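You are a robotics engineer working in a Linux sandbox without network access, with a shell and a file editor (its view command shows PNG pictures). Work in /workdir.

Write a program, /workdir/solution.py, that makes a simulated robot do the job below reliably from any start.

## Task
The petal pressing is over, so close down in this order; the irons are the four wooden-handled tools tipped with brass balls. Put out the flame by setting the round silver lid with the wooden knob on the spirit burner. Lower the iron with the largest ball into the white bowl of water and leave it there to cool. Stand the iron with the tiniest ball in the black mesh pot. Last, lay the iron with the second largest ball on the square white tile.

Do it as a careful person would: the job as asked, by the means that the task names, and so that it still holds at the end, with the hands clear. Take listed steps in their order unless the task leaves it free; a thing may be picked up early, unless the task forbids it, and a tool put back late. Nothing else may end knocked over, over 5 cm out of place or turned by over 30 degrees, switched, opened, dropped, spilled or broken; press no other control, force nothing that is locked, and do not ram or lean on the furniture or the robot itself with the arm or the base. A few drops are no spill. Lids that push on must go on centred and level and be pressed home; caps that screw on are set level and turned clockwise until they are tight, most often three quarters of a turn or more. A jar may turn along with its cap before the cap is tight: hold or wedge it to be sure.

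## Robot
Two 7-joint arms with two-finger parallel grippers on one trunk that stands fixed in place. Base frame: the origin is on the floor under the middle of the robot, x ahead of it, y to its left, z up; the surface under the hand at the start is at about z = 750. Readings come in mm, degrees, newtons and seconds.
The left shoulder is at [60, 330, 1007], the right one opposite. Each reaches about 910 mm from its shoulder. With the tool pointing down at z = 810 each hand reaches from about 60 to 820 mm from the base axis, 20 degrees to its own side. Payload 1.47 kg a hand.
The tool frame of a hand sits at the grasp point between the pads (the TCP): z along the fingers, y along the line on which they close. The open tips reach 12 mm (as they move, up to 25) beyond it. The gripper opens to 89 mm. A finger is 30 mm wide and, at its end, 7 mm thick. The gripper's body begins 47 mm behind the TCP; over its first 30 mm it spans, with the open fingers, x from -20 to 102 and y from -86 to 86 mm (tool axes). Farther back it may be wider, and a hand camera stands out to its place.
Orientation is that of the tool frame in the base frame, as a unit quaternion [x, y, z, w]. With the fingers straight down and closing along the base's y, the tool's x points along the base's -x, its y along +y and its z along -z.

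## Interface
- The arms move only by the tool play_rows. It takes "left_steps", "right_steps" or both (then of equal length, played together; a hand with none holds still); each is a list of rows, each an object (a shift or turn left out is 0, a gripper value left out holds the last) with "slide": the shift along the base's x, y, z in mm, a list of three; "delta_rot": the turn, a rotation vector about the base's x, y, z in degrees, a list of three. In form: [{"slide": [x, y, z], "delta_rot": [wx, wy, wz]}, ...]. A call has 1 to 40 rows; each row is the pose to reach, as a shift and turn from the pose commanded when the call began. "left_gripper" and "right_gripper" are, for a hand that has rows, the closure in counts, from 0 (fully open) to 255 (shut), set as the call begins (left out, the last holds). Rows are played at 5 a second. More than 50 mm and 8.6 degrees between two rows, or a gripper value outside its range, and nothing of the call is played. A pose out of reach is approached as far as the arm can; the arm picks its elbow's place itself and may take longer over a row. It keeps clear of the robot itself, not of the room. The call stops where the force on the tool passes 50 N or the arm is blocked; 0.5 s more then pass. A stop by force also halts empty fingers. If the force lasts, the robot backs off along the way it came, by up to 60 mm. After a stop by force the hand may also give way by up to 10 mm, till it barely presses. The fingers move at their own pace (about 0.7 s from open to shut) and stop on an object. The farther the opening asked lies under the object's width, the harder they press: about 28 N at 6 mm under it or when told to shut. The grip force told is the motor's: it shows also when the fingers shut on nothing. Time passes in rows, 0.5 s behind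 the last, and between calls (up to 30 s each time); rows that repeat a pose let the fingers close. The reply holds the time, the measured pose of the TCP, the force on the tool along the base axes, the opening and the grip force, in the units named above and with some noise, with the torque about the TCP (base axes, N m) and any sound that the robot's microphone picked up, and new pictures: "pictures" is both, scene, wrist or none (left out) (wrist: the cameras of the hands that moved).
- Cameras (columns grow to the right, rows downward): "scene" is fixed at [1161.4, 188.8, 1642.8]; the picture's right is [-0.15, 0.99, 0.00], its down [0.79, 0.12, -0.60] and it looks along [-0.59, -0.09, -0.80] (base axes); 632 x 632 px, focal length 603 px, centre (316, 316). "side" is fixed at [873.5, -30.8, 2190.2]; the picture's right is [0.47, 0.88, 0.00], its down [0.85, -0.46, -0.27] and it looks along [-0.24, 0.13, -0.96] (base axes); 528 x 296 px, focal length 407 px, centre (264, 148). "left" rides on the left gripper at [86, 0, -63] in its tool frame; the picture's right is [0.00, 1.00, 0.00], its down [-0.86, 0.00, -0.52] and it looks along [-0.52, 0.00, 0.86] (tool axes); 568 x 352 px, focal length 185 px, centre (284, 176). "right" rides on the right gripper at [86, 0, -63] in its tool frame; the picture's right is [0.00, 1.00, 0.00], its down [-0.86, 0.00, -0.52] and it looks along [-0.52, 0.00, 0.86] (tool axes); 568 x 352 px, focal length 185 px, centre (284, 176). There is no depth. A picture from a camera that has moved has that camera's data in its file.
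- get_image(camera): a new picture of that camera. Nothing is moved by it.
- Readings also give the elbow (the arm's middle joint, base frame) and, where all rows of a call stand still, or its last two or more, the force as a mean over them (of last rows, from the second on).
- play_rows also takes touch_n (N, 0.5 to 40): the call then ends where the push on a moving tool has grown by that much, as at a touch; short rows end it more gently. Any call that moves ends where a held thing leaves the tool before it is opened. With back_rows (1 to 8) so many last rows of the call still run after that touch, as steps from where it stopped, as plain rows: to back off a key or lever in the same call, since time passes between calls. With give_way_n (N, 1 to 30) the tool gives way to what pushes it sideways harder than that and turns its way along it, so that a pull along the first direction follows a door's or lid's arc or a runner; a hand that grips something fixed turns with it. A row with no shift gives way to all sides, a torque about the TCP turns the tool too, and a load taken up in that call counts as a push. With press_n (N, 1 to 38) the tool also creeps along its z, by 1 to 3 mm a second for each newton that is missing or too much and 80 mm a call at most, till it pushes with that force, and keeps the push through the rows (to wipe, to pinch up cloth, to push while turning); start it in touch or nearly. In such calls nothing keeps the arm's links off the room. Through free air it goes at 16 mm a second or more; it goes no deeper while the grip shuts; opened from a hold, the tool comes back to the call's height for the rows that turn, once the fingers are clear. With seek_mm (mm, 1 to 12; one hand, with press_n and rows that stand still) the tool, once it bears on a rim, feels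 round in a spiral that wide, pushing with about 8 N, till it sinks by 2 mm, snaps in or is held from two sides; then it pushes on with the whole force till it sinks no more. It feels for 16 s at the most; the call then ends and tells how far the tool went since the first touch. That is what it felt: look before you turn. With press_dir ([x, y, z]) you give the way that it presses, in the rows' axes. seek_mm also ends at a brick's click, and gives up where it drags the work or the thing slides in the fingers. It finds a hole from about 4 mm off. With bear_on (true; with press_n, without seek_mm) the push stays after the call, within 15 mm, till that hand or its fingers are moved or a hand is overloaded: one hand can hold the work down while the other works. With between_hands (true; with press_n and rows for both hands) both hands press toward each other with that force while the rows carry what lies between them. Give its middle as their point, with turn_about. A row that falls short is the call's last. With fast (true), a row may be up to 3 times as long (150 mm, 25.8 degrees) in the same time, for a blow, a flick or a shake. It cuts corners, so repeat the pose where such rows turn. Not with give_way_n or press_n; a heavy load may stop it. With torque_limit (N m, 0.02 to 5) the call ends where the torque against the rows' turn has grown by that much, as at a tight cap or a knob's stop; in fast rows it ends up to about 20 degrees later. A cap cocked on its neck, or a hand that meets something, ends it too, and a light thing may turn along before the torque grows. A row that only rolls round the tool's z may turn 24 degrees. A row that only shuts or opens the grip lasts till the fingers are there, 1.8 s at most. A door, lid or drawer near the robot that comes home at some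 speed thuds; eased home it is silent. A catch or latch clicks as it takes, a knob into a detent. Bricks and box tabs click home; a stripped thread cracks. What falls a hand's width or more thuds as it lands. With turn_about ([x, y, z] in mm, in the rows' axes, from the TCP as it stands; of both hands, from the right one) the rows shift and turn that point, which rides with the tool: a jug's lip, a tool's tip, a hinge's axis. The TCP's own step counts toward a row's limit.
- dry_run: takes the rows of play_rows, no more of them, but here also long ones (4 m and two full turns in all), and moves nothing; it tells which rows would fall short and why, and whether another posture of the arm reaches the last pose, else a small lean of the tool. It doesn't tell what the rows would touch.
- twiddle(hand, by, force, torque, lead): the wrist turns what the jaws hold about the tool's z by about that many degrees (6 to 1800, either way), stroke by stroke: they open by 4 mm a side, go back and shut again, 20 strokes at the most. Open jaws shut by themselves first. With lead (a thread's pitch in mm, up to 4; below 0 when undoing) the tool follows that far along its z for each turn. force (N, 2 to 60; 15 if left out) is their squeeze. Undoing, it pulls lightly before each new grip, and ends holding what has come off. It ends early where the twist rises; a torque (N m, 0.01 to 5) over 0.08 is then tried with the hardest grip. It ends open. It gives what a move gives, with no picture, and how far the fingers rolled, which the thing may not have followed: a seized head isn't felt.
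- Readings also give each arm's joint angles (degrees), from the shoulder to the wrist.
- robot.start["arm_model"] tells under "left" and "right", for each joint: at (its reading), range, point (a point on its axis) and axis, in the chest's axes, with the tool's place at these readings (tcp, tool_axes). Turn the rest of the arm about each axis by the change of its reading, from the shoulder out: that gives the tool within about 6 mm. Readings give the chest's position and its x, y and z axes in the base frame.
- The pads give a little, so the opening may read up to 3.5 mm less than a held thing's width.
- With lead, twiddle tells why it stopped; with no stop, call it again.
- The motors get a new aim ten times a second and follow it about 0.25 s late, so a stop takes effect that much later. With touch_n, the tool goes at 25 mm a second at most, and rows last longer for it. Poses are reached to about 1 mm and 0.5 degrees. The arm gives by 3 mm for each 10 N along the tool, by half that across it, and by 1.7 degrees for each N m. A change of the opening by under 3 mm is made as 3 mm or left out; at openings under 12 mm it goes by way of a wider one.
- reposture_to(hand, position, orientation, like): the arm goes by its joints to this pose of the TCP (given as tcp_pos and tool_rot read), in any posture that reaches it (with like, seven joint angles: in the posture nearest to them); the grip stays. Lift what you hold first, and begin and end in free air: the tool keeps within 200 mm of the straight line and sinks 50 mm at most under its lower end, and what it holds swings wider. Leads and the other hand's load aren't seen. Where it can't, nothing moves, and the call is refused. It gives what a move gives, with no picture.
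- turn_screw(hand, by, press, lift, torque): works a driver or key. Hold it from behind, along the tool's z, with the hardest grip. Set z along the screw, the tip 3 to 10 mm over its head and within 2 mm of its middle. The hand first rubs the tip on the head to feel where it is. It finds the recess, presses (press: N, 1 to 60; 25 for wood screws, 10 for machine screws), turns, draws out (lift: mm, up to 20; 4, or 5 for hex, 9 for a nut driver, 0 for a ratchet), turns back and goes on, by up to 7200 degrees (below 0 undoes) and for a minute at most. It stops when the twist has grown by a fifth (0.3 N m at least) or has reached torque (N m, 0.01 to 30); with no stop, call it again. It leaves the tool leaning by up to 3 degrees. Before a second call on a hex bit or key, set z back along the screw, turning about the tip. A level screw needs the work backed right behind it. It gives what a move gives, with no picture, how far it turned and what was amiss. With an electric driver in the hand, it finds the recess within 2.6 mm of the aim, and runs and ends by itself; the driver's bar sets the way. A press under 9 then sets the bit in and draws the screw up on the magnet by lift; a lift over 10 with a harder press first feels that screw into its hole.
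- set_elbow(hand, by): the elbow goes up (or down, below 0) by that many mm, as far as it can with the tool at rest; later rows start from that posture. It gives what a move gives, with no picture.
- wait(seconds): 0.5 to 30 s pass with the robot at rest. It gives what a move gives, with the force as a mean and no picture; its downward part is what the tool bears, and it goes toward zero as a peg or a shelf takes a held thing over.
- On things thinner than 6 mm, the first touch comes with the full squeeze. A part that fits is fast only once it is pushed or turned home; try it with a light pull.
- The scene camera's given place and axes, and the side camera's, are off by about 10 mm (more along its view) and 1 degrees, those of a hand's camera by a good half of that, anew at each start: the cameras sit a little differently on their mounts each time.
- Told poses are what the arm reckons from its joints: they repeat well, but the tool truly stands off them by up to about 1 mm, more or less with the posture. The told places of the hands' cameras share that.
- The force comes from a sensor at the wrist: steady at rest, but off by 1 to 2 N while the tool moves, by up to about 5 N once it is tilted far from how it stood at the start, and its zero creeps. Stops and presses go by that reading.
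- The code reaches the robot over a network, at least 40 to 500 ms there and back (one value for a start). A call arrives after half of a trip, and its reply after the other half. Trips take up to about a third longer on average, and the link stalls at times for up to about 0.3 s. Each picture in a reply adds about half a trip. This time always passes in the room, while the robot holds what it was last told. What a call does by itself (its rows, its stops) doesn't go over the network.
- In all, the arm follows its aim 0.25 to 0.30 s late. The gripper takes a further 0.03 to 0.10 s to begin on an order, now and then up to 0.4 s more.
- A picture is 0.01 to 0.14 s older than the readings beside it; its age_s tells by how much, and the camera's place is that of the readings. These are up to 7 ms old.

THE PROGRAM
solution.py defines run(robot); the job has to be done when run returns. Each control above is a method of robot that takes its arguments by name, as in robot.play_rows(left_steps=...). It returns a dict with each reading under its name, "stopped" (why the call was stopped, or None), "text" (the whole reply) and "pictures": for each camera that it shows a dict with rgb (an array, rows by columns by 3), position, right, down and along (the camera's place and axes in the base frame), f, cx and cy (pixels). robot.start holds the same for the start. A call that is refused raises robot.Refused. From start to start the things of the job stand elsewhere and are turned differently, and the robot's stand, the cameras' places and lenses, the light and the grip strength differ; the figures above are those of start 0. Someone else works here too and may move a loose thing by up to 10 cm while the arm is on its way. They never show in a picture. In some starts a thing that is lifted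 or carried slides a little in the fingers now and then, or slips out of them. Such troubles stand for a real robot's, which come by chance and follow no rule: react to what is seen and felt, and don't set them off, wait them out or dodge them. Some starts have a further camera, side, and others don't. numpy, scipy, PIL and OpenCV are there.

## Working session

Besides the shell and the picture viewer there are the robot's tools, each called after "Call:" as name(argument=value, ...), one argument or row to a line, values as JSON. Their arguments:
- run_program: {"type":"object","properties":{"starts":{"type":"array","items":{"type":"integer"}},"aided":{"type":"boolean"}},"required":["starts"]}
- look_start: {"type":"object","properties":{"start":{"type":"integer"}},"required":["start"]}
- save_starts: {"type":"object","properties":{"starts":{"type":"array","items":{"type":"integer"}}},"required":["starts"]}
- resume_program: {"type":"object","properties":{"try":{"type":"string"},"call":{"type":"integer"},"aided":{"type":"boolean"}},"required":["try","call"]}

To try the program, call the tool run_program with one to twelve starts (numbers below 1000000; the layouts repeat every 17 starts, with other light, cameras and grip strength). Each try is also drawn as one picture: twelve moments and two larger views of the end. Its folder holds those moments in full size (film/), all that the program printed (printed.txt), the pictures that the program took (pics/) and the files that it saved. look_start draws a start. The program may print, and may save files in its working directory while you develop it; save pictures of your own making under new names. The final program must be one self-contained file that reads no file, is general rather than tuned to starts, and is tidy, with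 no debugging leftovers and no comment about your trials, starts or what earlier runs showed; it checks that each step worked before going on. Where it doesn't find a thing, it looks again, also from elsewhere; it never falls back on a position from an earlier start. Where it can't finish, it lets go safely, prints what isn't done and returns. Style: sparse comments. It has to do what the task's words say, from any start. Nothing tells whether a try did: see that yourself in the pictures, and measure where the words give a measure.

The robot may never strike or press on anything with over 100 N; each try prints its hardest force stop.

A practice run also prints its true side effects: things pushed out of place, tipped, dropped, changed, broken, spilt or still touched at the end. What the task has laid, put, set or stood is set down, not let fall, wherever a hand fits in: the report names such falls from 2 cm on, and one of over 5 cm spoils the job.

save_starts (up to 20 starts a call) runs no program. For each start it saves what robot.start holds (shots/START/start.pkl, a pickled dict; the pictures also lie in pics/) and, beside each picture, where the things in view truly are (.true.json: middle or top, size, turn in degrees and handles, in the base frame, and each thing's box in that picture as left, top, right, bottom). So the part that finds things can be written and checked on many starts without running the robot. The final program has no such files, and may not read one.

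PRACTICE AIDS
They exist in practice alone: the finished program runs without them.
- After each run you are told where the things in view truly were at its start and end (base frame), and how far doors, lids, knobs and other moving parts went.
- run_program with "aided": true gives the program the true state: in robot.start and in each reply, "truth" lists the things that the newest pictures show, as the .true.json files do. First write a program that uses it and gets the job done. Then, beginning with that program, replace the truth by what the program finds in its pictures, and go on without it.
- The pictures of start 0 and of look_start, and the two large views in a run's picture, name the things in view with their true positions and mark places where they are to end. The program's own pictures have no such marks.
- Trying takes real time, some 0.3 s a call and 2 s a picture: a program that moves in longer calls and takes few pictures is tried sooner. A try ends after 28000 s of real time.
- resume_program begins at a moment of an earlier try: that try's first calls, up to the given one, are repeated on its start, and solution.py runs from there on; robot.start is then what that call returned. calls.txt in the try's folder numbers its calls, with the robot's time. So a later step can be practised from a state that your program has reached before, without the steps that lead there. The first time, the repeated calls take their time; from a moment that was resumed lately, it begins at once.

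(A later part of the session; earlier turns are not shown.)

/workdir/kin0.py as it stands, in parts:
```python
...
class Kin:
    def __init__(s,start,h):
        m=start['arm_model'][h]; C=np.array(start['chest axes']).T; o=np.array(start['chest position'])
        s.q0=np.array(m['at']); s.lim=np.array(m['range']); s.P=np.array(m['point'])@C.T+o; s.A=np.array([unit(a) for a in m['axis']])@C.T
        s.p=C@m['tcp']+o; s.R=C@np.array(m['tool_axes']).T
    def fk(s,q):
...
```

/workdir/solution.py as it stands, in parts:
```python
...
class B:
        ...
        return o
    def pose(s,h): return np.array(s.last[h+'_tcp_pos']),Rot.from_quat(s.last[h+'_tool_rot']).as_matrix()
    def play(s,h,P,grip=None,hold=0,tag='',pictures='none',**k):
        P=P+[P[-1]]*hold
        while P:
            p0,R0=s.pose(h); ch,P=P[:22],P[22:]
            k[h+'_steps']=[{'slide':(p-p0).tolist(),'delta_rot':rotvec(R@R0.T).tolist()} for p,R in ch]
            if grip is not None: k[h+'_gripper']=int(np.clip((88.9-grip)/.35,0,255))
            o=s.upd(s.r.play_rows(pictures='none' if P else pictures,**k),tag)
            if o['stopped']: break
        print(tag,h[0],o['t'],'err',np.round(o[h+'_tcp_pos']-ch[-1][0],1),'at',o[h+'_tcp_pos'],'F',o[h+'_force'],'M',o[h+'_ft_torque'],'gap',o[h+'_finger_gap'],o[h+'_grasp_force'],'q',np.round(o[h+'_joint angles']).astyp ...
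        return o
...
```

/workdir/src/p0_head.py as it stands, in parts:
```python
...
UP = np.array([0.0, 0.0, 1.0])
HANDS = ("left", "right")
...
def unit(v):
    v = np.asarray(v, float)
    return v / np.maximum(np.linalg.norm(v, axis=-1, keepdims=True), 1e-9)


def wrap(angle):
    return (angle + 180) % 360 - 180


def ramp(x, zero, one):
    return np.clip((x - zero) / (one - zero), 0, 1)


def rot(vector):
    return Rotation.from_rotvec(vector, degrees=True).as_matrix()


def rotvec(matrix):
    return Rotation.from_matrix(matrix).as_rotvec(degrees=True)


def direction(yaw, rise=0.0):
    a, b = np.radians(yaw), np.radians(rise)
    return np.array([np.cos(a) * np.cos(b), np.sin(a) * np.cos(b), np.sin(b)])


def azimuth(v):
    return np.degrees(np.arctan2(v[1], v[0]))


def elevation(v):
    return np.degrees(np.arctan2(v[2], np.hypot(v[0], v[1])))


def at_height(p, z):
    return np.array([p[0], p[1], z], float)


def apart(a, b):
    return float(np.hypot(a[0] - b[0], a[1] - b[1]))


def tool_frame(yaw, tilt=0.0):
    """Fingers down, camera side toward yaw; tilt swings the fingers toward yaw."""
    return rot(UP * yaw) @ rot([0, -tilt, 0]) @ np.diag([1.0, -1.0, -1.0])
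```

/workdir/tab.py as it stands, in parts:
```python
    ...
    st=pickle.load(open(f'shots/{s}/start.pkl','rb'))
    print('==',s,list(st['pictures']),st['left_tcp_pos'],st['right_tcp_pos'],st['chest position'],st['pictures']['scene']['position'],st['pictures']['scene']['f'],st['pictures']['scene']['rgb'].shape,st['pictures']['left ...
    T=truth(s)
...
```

View /workdir/v/a.png

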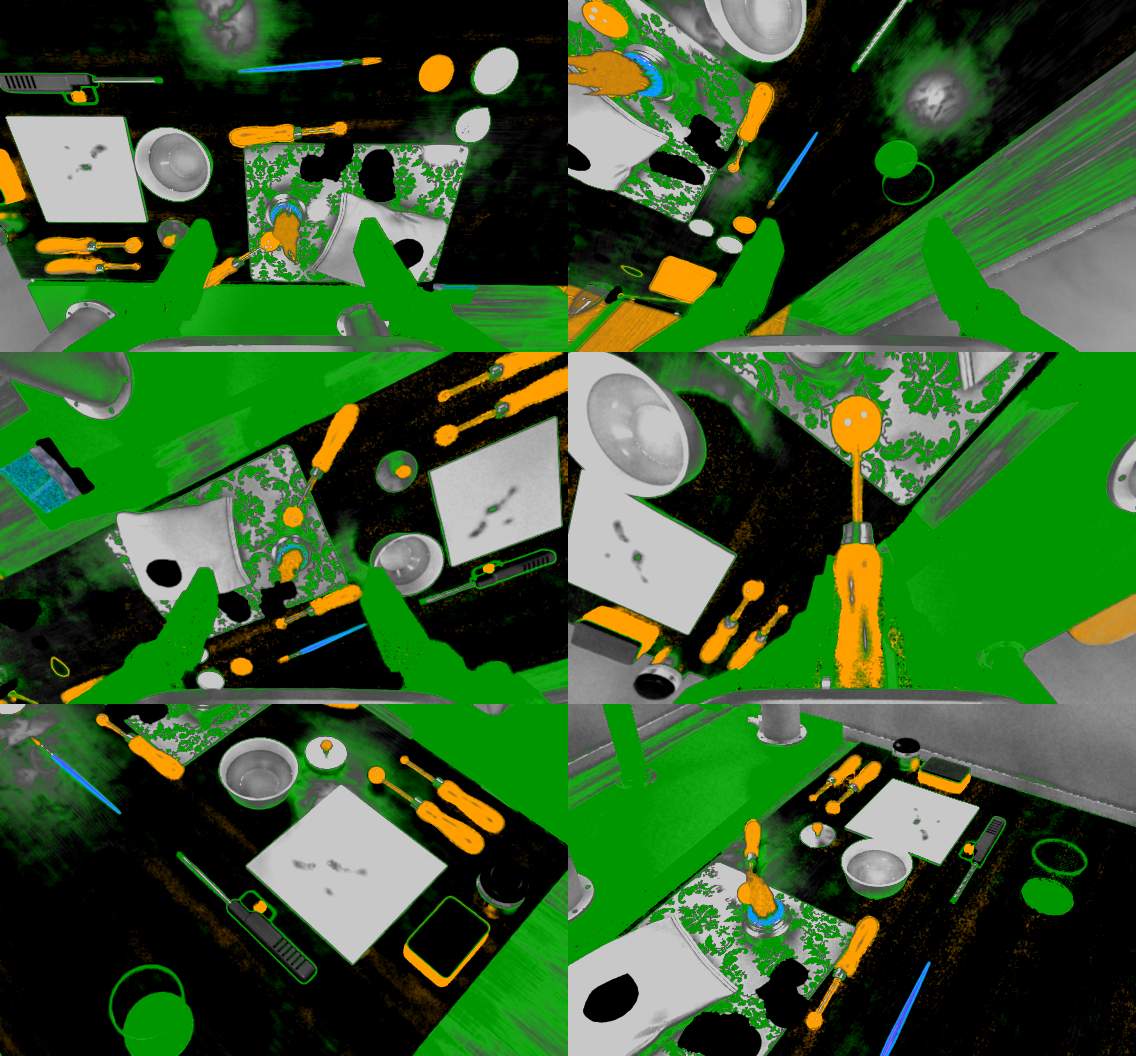

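```bash
cd /workdir; cat > src/p3_arm.py <<'E'
# ---------------------------------------------------------------- arms

OPEN = 89.0
LENS = np.array([86.0, 0.0, -63.0])
SIGHT = np.array([-0.52, 0.0, 0.854])


class Trouble(Exception):
    """A step did not go as planned."""


def finger_reach(gap):
    """How far the finger tips stand beyond the TCP at this opening."""
    return np.interp(gap, [0, 20, 45, 65, 89], [25, 24.5, 22.5, 19, 12])


def swing_and_yaw(frame):
    swing = unit(np.cross(-UP, frame[:, 2])) * np.degrees(np.arccos(np.clip(-frame[2, 2], -1, 1)))
    return swing, azimuth(rot(-swing) @ frame[:, 0])


def hand_balls(p, frame, gap):
    """The gripper without its finger ends, as rows of x, y, z, radius."""
    side = 26 + 0.38 * gap
    balls = np.array([(*LENS, 21), (58, 0, -105, 16), (-46, 0, -100, 24), (0, side, -40, 22), (0, -side, -40, 22),
                      (0, 24, -90, 38), (0, -24, -90, 38), (0, 0, -135, 46), (0, 0, -185, 44), (0, 0, -240, 52)], float)
    balls[:, :3] = balls[:, :3] @ frame.T + p
    return balls


def finger_balls(p, frame, gap):
    tip = finger_reach(gap)
    balls = np.array([(x, y * (gap / 2 + r), z, r) for x in (-11, 0, 11) for y in (-1, 1)
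                      for z, r in ((tip - 4, 4), (tip - 16, 5), (tip - 30, 7))], float)
    balls[:, :3] = balls[:, :3] @ frame.T + p
    return balls


def clearance(balls, others):
    if not len(others):
        return np.inf
    between = np.linalg.norm(balls[:, None, :3] - others[None, :, :3], axis=2)
    return float((between - balls[:, None, 3] - others[None, :, 3]).min())


class Kinematics:
    def __init__(self, start, hand):
        model = start["arm_model"][hand]
        chest, origin = np.array(start["chest axes"]), np.array(start["chest position"])
        self.rest = np.array(model["at"])
        self.low, self.high = np.array(model["range"], float).T + [[2], [-2]]
        self.low[3] = 30  # the elbow is straight a little below this
        self.points = np.array(model["point"]) @ chest + origin
        self.axes = unit(np.array(model["axis"]) @ chest)
        self.tcp = np.array(model["tcp"]) @ chest + origin
        self.tool = (np.array(model["tool_axes"]) @ chest).T
        self.shoulder = self.points[0]

    def forward(self, q):
        turn, shift, points, axes = np.tile(np.eye(3), (len(q), 1, 1)), np.zeros((len(q), 3)), [], []
        for i in range(7):
            points.append(turn @ self.points[i] + shift)
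            axes.append(turn @ self.axes[i])
            turn = turn @ rot(np.outer(q[:, i] - self.rest[i], self.axes[i]))
            shift = points[-1] - turn @ self.points[i]
        return turn @ self.tcp + shift, turn @ self.tool, np.stack(points, 1), np.stack(axes, 1)

    def solve(self, places, frames, q):
        """Joint angles for many poses at once, and each posture's strain (infinite out of reach)."""
        for i in range(70):
            tcp, tool, points, axes = self.forward(q)
            miss = np.hstack([places - tcp, 200 * np.radians(rotvec(frames @ tool.transpose(0, 2, 1)))])
            jt = np.concatenate([np.cross(axes, tcp[:, None] - points), 200 * axes], 2)
            j = jt.transpose(0, 2, 1)
            ease = np.maximum(self.low + 15 - q, 0) - np.maximum(q - self.high + 15, 0)
            ease[:, 2] -= 0.15 * q[:, 2]
            ease = np.radians(ease[..., None]) * (0.3 if i < 55 else 0)
            step = jt @ np.linalg.solve(j @ jt + 60 * np.eye(6), miss[..., None] - j @ ease) + ease
            step = np.degrees(step[..., 0])
            q = np.clip(q + step / np.maximum(np.abs(step).max(1, keepdims=True) / 15, 1), self.low, self.high)
        room = np.minimum(q - self.low, self.high - q)
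        strain = (ramp(room, 25, 0) ** 2).sum(1) + (q[:, 2] / 90) ** 2 + (q[:, 4] / 110) ** 2 + ramp(q[:, 5], 20, -5)
        return q, np.where(np.linalg.norm(miss, axis=1) < 1, strain, np.inf)

    def postures(self, poses):
        """The easiest posture for each pose, and its strain."""
        places, frames = (np.array(part) for part in zip(*poses))
        seeds = np.array([(-0.8 * swivel, 10, swivel, 95, 0, 70, roll)
                          for swivel, roll in ((0, -120), (0, 0), (0, 120), (-50, -80), (50, 80))], float)
        q = np.tile(seeds, (len(poses), 1, 1))
        q[:, :, 0] += np.sign(self.axes[0, 2]) * azimuth((places - self.shoulder).T)[:, None]
        q, strain = self.solve(places.repeat(len(seeds), 0), frames.repeat(len(seeds), 0), q.reshape(-1, 7))
        best = strain.reshape(len(poses), -1).argmin(1) + len(seeds) * np.arange(len(poses))
        return q[best], strain[best]

    def balls(self, q, gap):
        """The arm from the shoulder to the gripper, as rows of x, y, z, radius."""
        tcp, tool, points, axes = (part[0] for part in self.forward(np.array([q], float)))
        back = axes[4] * np.sign(axes[4] @ (points[3] - points[4]))
        chain = [points[0], points[2], points[3], points[4] + 230 * back, points[4]]
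        links = np.vstack([np.linspace(a, b, 5) for a, b in zip(chain, chain[1:])])
        return np.vstack([np.column_stack([links, np.linspace(66, 54, len(links))]), hand_balls(tcp, tool, gap)])


class Arm:
    def __init__(self, robot, hand, readings):
        self.robot, self.hand, self.readings = robot, hand, readings
        self.model = Kinematics(robot.start, hand)
        self.side = np.sign(self.model.shoulder[1])

    @property
    def pose(self):
        return (np.array(self.readings[self.hand + "_tcp_pos"], float),
                Rotation.from_quat(self.readings[self.hand + "_tool_rot"]).as_matrix())

    @property
    def gap(self):
        return self.readings[self.hand + "_finger_gap"]

    @property
    def joints(self):
        return np.array(self.readings[self.hand + "_joint angles"], float)

    def line(self, p, frame=None, step=35.0, turn=7.0, start=None):
        """Poses on a straight way, turning in the sense that keeps the last joint in its range."""
        p0, frame0 = start or self.pose
        frame = frame0 if frame is None else frame
        (swing0, yaw0), (swing1, yaw1) = swing_and_yaw(frame0), swing_and_yaw(frame)
        out0, out1 = (azimuth(a - 150 * f[:, 2] - self.model.shoulder) for a, f in ((p0, frame0), (p, frame)))
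        yaw = wrap(yaw1 - yaw0)
        if abs(yaw) > 40:
            before = wrap(yaw0 - out0)
            if start is None and abs(before) > 120:
                before = (yaw0 - out0) % (-360 * np.sign(self.joints[6] * self.model.axes[0, 2] or 1))
            yaw = out1 + wrap(yaw1 - out1) - out0 - before
        n = int(max(np.linalg.norm(p - p0) / step, np.hypot(yaw, np.linalg.norm(swing1 - swing0)) / turn)) + 1
        pace = np.ones(n) if n < 3 else np.concatenate([[0.3, 0.7], np.ones(n - 2), [0.7, 0.3]])
        return [(p0 + (p - p0) * t, rot(swing0 + (swing1 - swing0) * t) @ tool_frame(yaw0 + yaw * t))
                for t in np.cumsum(pace) / pace.sum()]

    def rows(self, poses):
        p0, frame0 = self.pose
        return {self.hand + "_steps": [{"slide": (p - p0).tolist(), "delta_rot": rotvec(frame @ frame0.T).tolist()}
                                       for p, frame in poses]}

    def can_follow(self, poses):
        picked = np.unique(np.linspace(0, len(poses) - 1, 30).round().astype(int))
        reply = self.robot.dry_run(**self.rows([poses[i] for i in picked]))
        DEBUG('dry', reply['text'][:200])
        return self.hand + " hand would fall short" not in reply

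    def call(self, control, **arguments):
        reply = getattr(self.robot, control)(**arguments)
        self.readings.update(reply)
        return reply

    def follow(self, poses, gap=None, touch=None):
        """Plays the poses and returns why the arm stopped early, or None."""
        options = {} if touch is None else {"touch_n": touch}
        if gap is not None:
            options[self.hand + "_gripper"] = int(np.clip(round(255 * (1 - gap / OPEN)), 0, 255))
        for i in range(0, len(poses), 24):
            stopped = self.call("play_rows", **self.rows(poses[i:i + 24]), **options)["stopped"]
            if stopped:
                return stopped
        return None

    def move(self, p, frame=None, step=35.0, turn=7.0, gap=None, touch=None):
        return self.follow(self.line(p, frame, step, turn), gap, touch)

    def grip(self, gap):
        self.follow([self.pose] * 2, gap)


E
cat > exp3.py <<'E'
import pickle
LOG=open('log.txt','w')
def DEBUG(*a): print(*a,file=LOG,flush=True)
def run(robot):
    np.set_printoptions(precision=1,suppress=True,linewidth=170)
    rd=dict(robot.start); A={h:Arm(robot,h,rd) for h in HANDS}; T={}; shots=[]
    def note(o,tag):
        for t in o.get('truth',[]): T[t['name']]=t
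        for c,p in o.get('pictures',{}).items(): shots.append(dict(p,cam=c,tag=tag,state={k:v for k,v in rd.items() if k not in('pictures','text','truth','arm_model')},truth=dict(T),blockers=[(b[:3],b[3]+12) for a in A.values() if a.hand!=c for b in np.vstack([a.model.balls(a.joints,a.gap),finger_balls(*a.pose,a.gap)])]))
    note(robot.start,'start')
    def look(a,tag,scene=True):
        for cam in [a.hand]+['scene']*scene: note(robot.get_image(camera=cam),tag)
    def st(a,tag,*n): DEBUG(tag,rd['t'],a.pose[0],'F',rd[a.hand+'_force'],rd[a.hand+'_ft_torque'],a.gap,a.joints.round(),(rd['stopped'] or '')[:200],*[(T[k]['centre'],T[k]['yaw'],T[k]['tilt']) for k in n])
    c=lambda n:np.array(T[n]['centre'],float)
    def aim(a,t,d,yaw,tilt):
        R=tool_frame(yaw,tilt); a.move(np.array(t,float)-R@(SIGHT*d+LENS),R)
    def park(a): a.move(np.array([380,380*a.side,1100]),tool_frame(-120*a.side),gap=89)
    park(A['right'])
    for h,s in(('left',-1),('right',1)):
        for (x,y,d,yaw,tilt) in((400,-130,350,160,15),(720,-100,390,130,0),(420,-120,360,80,5),(430,-140,340,0,15)):
            aim(A[h],[x,s*y,750],d,s*yaw,tilt); look(A[h],'survey',False)
        if h=='left': park(A[h]); note(robot.get_image(camera='scene'),'clear')
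    a=A['right']; L,B='snuffer lid','spirit burner'
    aim(a,c(L),200,20,10); look(a,'lid'); st(a,'lid',L,B)
    a.move(at_height(c(L),835),tool_frame(20),gap=45); look(a,'lidhover'); st(a,'hover',L,B)
    a.move(at_height(c(L),835)); a.move(at_height(c(L),793),step=15); a.grip(0); off=a.pose[0]-c(L); st(a,'grip')
    a.move(at_height(c(L),880)); a.move(at_height(c(B),880)+100*direction(110)); look(a,'beside'); st(a,'beside',L,B)
    a.move(at_height(c(B),880)); look(a,'over')
    for d in (5,3.5,2,0):
        p=c(B)+off+direction(20)*d
        a.move(at_height(p,850)); a.move(at_height(p,818),step=2,touch=3); look(a,'seat',False); st(a,f'seat{d}',L,B)
        if d: a.move(at_height(p,850))
    a.grip(40); a.move(at_height(p,920)); look(a,'liddone'); st(a,'done',L,B)
    def iron(n,sg):
        t=T[n]; Ln=t['size'][0]; ax=direction(t['yaw']+180,sg*t['tilt']); return c(n)-ax*Ln/2,ax,c(n)+ax*(Ln/2-(Ln-176)/2)
    def grasp(n,sg,s,al):
        butt,ax,ball=iron(n,sg); g=butt+ax*s; R=tool_frame(azimuth(ax),al); r=np.radians(al)
        z=752+24*np.cos(r)+15*abs(np.sin(r)); return g-R[:,2]*(z-g[2])/np.cos(r),R,g,ball
    def arc(g,ball,p,R,by):
        ax=unit(np.cross(UP,ball-g)); n=int(abs(by)/4)+1
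        return [(p+rot(ax*t)@(g-ball)-(g-ball),R) for t in np.linspace(0,by,n+1)[1:]]
    def pick(a,n,sg,s,al,by):
        aim(a,c(n),220,T[n]['yaw']+180,25); look(a,n[:4]); st(a,'look',n)
        p,R,g,ball=grasp(n,sg,s,al); a.move(p+UP*45,R,gap=46); look(a,n[:4]+'hover'); st(a,'hover',n)
        p,R,g,ball=grasp(n,sg,s,al); a.move(p+UP*45,R); a.move(p,R,step=15,touch=6); a.grip(0); st(a,'grip')
        if by: a.follow(arc(g,ball,p,R,by)); st(a,'arc')
        a.move(a.pose[0]+UP*(60 if by else 130),step=15); look(a,n[:4]+'held'); st(a,'held',n)
        return R.T@(g-p)
    def inhand(a,n):
        p,R=a.pose; butt,ax,ball=iron(n,-1); return R.T@ax,R.T@(ball-p)
    n='large ball iron'; W='water bowl'; gt=pick(a,n,1,80,10,50)
    a.move(at_height(a.pose[0],960)); ax,bt=inhand(a,n); al=np.degrees(np.arctan2(ax[2],ax[0])); DEBUG('alpha',al,bt)
    R=tool_frame(-20,al-36); a.move(at_height(c(W),860)-R@bt,R,step=20,turn=4); look(a,'overbowl'); st(a,'over',n,W)
    ax,bt=inhand(a,n); a.move(at_height(c(W),860)-R@bt); a.move(at_height(c(W),800)+direction(-20)*3-R@bt,step=12)
    a.move(at_height(c(W),772)+direction(-20)*3-R@bt,step=1.5,touch=2); look(a,'inbowl'); st(a,'in',n,W)
    a.grip(30); a.grip(50); p,R=a.pose; a.move(p+UP*100); look(a,'bowldone'); st(a,'done',n,W)
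    n='tiny ball iron'; P='pen pot'
    best=None
    for b in A.values():
        p,R,g,ball=grasp(n,-1,40,35); q,s=b.model.postures([(p,R)]); d=apart(c(P),b.model.shoulder); DEBUG(b.hand,q,s,d)
        if np.isfinite(s[0]) and (best is None or d<best[0]): best=d,b
    a.move(at_height(a.pose[0],1000))
    if best[1] is not a: park(a)
    a=best[1]; pick(a,n,-1,40,35,0); ax,bt=inhand(a,n)
    a.move(at_height(a.pose[0],1020)); cand=[]
    for az in range(0,360,20):
        d=direction(az,-72); R0=rot(unit(np.cross(ax,d))*np.degrees(np.arccos(ax@d)))
        for roll in range(0,360,15):
            R=rot(d*roll)@R0
            if R[2,2]<-.2 and abs(wrap(azimuth(R[:,2])-azimuth(c(P)-a.model.shoulder)))<100: cand.append((at_height(c(P),760)+12*direction(az)-R@bt,R,az))
    q,s=a.model.postures([k[:2] for k in cand]); q2,s2=a.model.solve(np.array([k[0]+UP*115 for k in cand]),np.array([k[1] for k in cand]),q)
    for i in np.argsort(s+s2)[:8]:
        p,R,az=cand[i]; bl=a.model.balls(q[i],30); DEBUG(az,s[i].round(2),s2[i].round(2),q[i],q2[i],azimuth(R[:,2]).round(),elevation(R[:,2]).round(),(bl[:,2]-bl[:,3]).min().round())
        w=a.line(p+UP*115,R,30,6)
        if a.can_follow(w+a.line(p,R,start=w[-1])): break
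    a.follow(w); look(a,'overpot'); st(a,'overpot',n,P); ax,bt=inhand(a,n); DEBUG(ax*100,bt)
    p=at_height(c(P),760)+12*direction(az)-R@bt; a.move(p+UP*115,R); a.move(p+UP*15,step=15); a.move(p-UP*10,step=2,touch=2.5); look(a,'inpot'); st(a,'inpot',n,P)
    for g in(32,42,60): a.grip(g)
    p,R=a.pose; a.move(p-R[:,2]*70,step=12); look(a,'potdone'); st(a,'potdone',n,P)
    a.move(at_height(a.pose[0]-80*direction(azimuth(R[:,2])),1020)); park(a); st(a,'park')
    a=A['left']; n='medium ball iron'; gt=pick(a,n,0,92,10,0); a.call('wait',seconds=3); look(a,'mediheld'); st(a,'held',n)
    t=T['ceramic tile']; R=tool_frame(t['yaw']+180+45,10); g=np.array(t['top'])+UP*15-direction(t['yaw']+225)*10
    a.move(g+UP*110-R@gt,R); look(a,'overtile'); st(a,'over',n); ax,bt=inhand(a,n); e=-elevation(R@ax)
    w=arc(g,g+direction(t['yaw']+225)*98,g-R@gt,R,e)[::-1]+[(g-R@gt,R)]; a.move(*w[0],step=12); a.follow(w); a.move(a.pose[0]-UP*6,step=1.5,touch=3); st(a,'down')
    a.grip(32); a.grip(46); a.move(a.pose[0]+UP*100); a.call('wait',seconds=3); look(a,'tiledone'); st(a,'done',n,'tiny ball iron','large ball iron')
    pickle.dump(dict(shots=shots,start={k:v for k,v in robot.start.items() if k!='pictures'}),open('shots.pkl','wb'))
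E
cat src/p0_head.py src/p3_arm.py exp3.py > solution.py
```

```text
(no output)
```

Call:
run_program(
  starts=[16],
  aided=true,
)

```text
start 16: the program crashed; ended at 167 s after 103 calls; force stops 0; side effects: none; picture: runs/005_start16/film.png
truly, at the start (base frame, mm): snuffer lid middle [347.0, 61.0, 769.0], turned 89.0 degrees; spirit burner middle [401.0, -160.0, 776.0], turned 109.0 degrees; large ball iron middle [286.0, -58.0, 770.0], turned 127.0 degrees; water bowl middle [496.0, 14.0, 778.0], turned 89.0 degrees; tiny ball iron middle [273.0, 245.0, 763.0], turned 88.0 degrees; pen pot middle [902.0, 40.0, 799.0], turned -173.0 degrees; medium ball iron middle [327.0, 235.0, 764.0], turned 90.0 degrees; ceramic tile top [475.0, 214.0, 758.0], turned 89.0 degrees; dial middle [371.0, 391.0, 798.0], turned to 0.0 degrees (shut 0.0, open 355.0); sponge middle [472.0, 379.0, 766.0]; ceramic tile middle [475.0, 214.0, 754.0], turned 89.0 degrees; kitchen timer middle [371.0, 391.0, 767.0], turned 89.0 degrees; long lighter middle [613.0, 159.0, 760.0], turned 89.0 degrees; silk petal middle [477.0, -209.0, 757.0], its own corners [[497.0, -224.0, 758.0], [501.0, -198.0, 757.0], [460.0, -191.0, 757.0], [460.0, -238.0, 760.0]], 100% lying open; glass board middle [371.0, -284.0, 753.0], turned 89.0 degrees; silk petal middle [479.0, -241.0, 756.0], its own corners [[497.0, -257.0, 756.0], [499.0, -223.0, 756.0], [467.0, -223.0, 757.0], [452.0, -256.0, 757.0]], 100% lying open
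truly, at the end (base frame, mm): snuffer lid middle [401.0, -161.0, 801.0], turned 91.0 degrees; spirit burner middle [401.0, -160.0, 776.0], turned 109.0 degrees; large ball iron middle [426.0, 38.0, 822.0], turned 161.0 degrees; water bowl middle [496.0, 14.0, 778.0], turned 89.0 degrees; tiny ball iron middle [283.0, 152.0, 763.0], turned 86.0 degrees; pen pot middle [902.0, 40.0, 799.0], turned -173.0 degrees; medium ball iron middle [328.0, 235.0, 765.0], turned 90.0 degrees; ceramic tile top [475.0, 214.0, 758.0], turned 89.0 degrees; silk petal middle [328.0, -378.0, 798.0], its own corners [[349.0, -398.0, 797.0], [350.0, -355.0, 799.0], [314.0, -342.0, 801.0], [308.0, -407.0, 797.0]], 100% lying open; pressing cushion middle [313.0, -351.0, 775.0]; silk petal middle [436.0, -337.0, 757.0], its own corners [[453.0, -357.0, 758.0], [449.0, -315.0, 758.0], [418.0, -314.0, 758.0], [415.0, -365.0, 756.0]], 100% lying open; silk petal middle [460.0, -333.0, 757.0], its own corners [[476.0, -355.0, 757.0], [479.0, -316.0, 757.0], [435.0, -308.0, 756.0], [444.0, -350.0, 756.0]], 100% lying open; silk petal middle [463.0, -321.0, 758.0], its own corners [[479.0, -342.0, 758.0], [478.0, -299.0, 759.0], [432.0, -311.0, 757.0], [445.0, -342.0, 757.0]], 100% lying open; glass board middle [371.0, -284.0, 753.0], turned 89.0 degrees; silk petal middle [486.0, -326.0, 756.0], its own corners [[500.0, -350.0, 757.0], [504.0, -308.0, 757.0], [453.0, -311.0, 756.0], [468.0, -347.0, 756.0]], 100% lying open; silk petal middle [479.0, -241.0, 756.0], its own corners [[497.0, -257.0, 756.0], [499.0, -223.0, 756.0], [467.0, -223.0, 757.0], [452.0, -256.0, 757.0]], 100% lying open
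truly, parts that move: dial turns from 0 (shut) to 355 (open) degrees: 0 at the start, 0 to 0 on the way, 0 at the end; lighter trigger slides from 0 (shut) to 8 (open) mm: -0 at the start, -0 to -0 on the way, -0 at the end
Traceback (most recent call last):
  File "solution.py", line 315, in run
    p=at_height(c(P),760)+12*direction(az)-R@bt; a.move(p+UP*115,R); a.move(p+UP*15,step=15); a.move(p-UP*10,step=2,touch=2.5); look(a,'inpot'); st(a,'inpot',n,P)
                                                                     ~~~~~~^^^^^^^^^^^^^^^^^
  File "solution.py", line 233, in move
    return self.follow(self.line(p, frame, step, turn), gap, touch)
           ~~~~~~~~~~~^^^^^^^^^^^^^^^^^^^^^^^^^^^^^^^^^^^^^^^^^^^^^
  File "solution.py", line 227, in follow
    stopped = self.call("play_rows", **self.rows(poses[i:i + 24]), **options)["stopped"]
              ~~~~~~~~~^^^^^^^^^^^^^^^^^^^^^^^^^^^^^^^^^^^^^^^^^^^^^^^^^^^^^^
  File "solution.py", line 217, in call
    reply = getattr(self.robot, control)(**arguments)
Refused: row 1 steps farther than a row can; nothing moved
```

```bash
cd /workdir; cut -c1-330 runs/005*/log.txt | sed 's/stopped in row.*as was asked/TOUCH/; s/\.0\([],]\)/\1/g; s/  */ /g'; du -h runs/005*/shots.pkl
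```

```text
lid 42.0 [346. 60.8 878.3] F [0.1, -0.2, 0.1] [0.02, 0.01, 0.01] 88.9 [ 74. 5. -19. 130. -7. 38. 41.] ([347, 61, 769], 89, 0) ([401, -160, 776], 109, 0)
hover 44.5 [347.4 61. 835.1] F [-0.5, 0.2, -0.2] [-0.04, -0.07, 0.01] 44.9 [ 70. 14. -16. 124. 6. 43. 29.] ([347, 61, 769], 89, 0) ([401, -160, 776], 109, 0)
grip 50.2 [346.6 60.2 792.9] F [0.1, -0.2, 0.4] [0.03, -0.01, 0] 19.5 [ 71. 19. -18. 125. 10. 37. 26.] 
beside 54.2 [366.1 -66.2 879.7] F [-0.1, -0.2, -0.4] [0.02, -0.01, 0.01] 19.5 [ 64. -6. -24. 138. -3. 47. 23.] ([367, -66, 856], 89, 0) ([401, -160, 776], 109, 0)
seat5 62.6 [ 405.4 -158.6 835.7] F [-0.2, 0, -0.4] [0, -0.03, 0] 19.5 [ 61. -4. -35. 145. -3. 39. 9.] TOUCH; the commanded pose now lies on the row's line, as far along as the tool got ([406, -159, 812], 90, 1) ([401, -160, 77
seat3.5 69.5 [ 403.6 -159.4 824.8] F [0.3, -0.2, 0.4] [0.01, 0, 0] 19.5 [ 60. -2. -34. 146. -2. 36. 8.] TOUCH; the commanded pose now lies on the row's line, as far along as the tool got ([404, -159, 801], 90, 2) ([401, -160, 77
seat2 76.5 [ 403.3 -159.6 824.9] F [0.4, -0.3, 0.5] [0.01, 0.03, 0] 19.5 [ 60. -2. -33. 146. -2. 36. 8.] TOUCH; the commanded pose now lies on the row's line, as far along as the tool got ([403, -160, 801], 90, 2) ([401, -160, 776
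seat0 83.1 [ 400.5 -161.3 826.1] F [0.2, -0.2, 0] [0.03, 0.03, 0.01] 19.5 [ 59. -3. -33. 146. -3. 37. 8.] TOUCH; the commanded pose now lies on the row's line, as far along as the tool got ([401, -161, 802], 90, 1) ([401, -160, 77
done 87.0 [ 400. -160.9 920.6] F [-0.2, -0.2, -0.1] [0.04, -0.02, -0.01] 40.2 [ 56. -16. -29. 140. -9. 55. 14.] ([401, -161, 801], 91, 1) ([401, -160, 776], 109, 0)
look 91.8 [269.6 -35.5 895. ] F [-0.4, -0.1, -0.1] [0.01, -0.06, 0.03] 40.2 [ 57. -6. 10. 136. -23. 64. 132.] ([286, -58, 770], 127, 3)
hover 94.8 [269.9 -35.5 823.4] F [0.1, 0.2, 0.3] [-0.03, 0.02, 0] 46.0 [ 53. -3. 6. 146. -14. 42. 123.] ([286, -58, 770], 127, 3)
grip 101.8 [268.2 -35.2 778.8] F [0.2, 0.4, 0.3] [-0.02, 0.04, -0.01] 25.7 [ 53. 4. 5. 148. -18. 33. 127.] 
arc 105.3 [290.5 -64.5 868. ] F [-0.3, 0.1, -3.1] [0.17, 0.1, -0.01] 25.7 [ 56. -12. -2. 147. -13. 48. 116.] 
held 107.6 [290.2 -64.1 928. ] F [-0.3, -0.1, -3] [0.2, 0.1, 0.01] 25.7 [ 56. -18. -1. 142. -11. 60. 113.] ([307, -86, 909], 128, 39)
alpha 48.8564862145248 [ 76.4 -0.8 121.1]
over 112.9 [400.8 47.9 961. ] F [-0.2, 0, -3.3] [0.08, 0.19, 0] 25.7 [ 54. 5. -2. 114. -14. 58. 80.] ([427, 38, 944], 160, 36) ([496, 14, 778], 89, 0)
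in 122.6 [405.5 46.4 845.1] F [0, -0.2, -2.5] [0.08, 0.17, 0.01] 25.7 [ 53. 15. -2. 122. -18. 41. 85.] TOUCH; the commanded pose now lies on the row's line, as far along as the tool got ([432, 37, 828], 160, 36) ([496, 14, 778], 
done 128.4 [405.4 46.4 945.4] F [0.2, 0.3, -0.3] [-0.04, 0.02, -0.01] 50.3 [ 53. 6. -1. 115. -15. 56. 80.] ([426, 38, 822], 161, 32) ([496, 14, 778], 89, 0)
left [[ -15.4 -12.8 -5.4 169.5 44. 47.5 -149.8]] [0.6] 890.6034021942652
right [[ 84.4 100.9 12.4 30. -45.5 129.9 -173. ]] [inf] 919.8404318141272
look 139.2 [273.8 271.7 888.4] F [0.7, -0.3, 0] [0.07, 0.09, -0.05] 88.9 [ 47. -80. -61. 169. -38. 72. -59.] ([273, 245, 763], 88, 1)
hover 142.2 [274.8 309.8 824.8] F [0.4, -0.3, 0.3] [0.08, 0.05, -0.05] 46.4 [ 39. -79. -86. 168. -50. 68. -75.] ([283, 153, 763], 87, 90)
grip 150.5 [281.2 128.1 780.8] F [0.2, -0.2, 0.4] [0.08, 0.05, -0.04] 20.3 [ 94. -58. -107. 168. -78. 22. -31.] 
held 152.2 [281.9 128.1 827.8] F [0.2, -0.1, 0.3] [0.06, 0.03, -0.04] 0.0 [ 83. -64. -90. 170. -63. 32. -36.] stopped in row 5 (left hand): the held thing left the tool; the commanded pose is now the measured one ([283, 152, 763], 86, 90)
340 0.4 0.61 [ 17.3 67.8 4. 46.1 5.7 13.4 -13.1] [ 18. 63.2 1.9 35.6 5.3 28.4 -10.6] -23.0 -37.0 912.0
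dry every row is in reach
overpot 163.3 [ 890.2 43.6 1027.4] F [0.4, -0.3, 0] [0.05, 0.02, 0] 0.0 [ 25. 65. -19. 34. 31. 31. -19.] ([283, 152, 763], 86, 90) ([902, 40, 799], -173, 0)
[-79.9 2.9 60.1] [-637.7 160.5 -268.8]du: cannot access 'runs/005*/shots.pkl': No such file or directory
```

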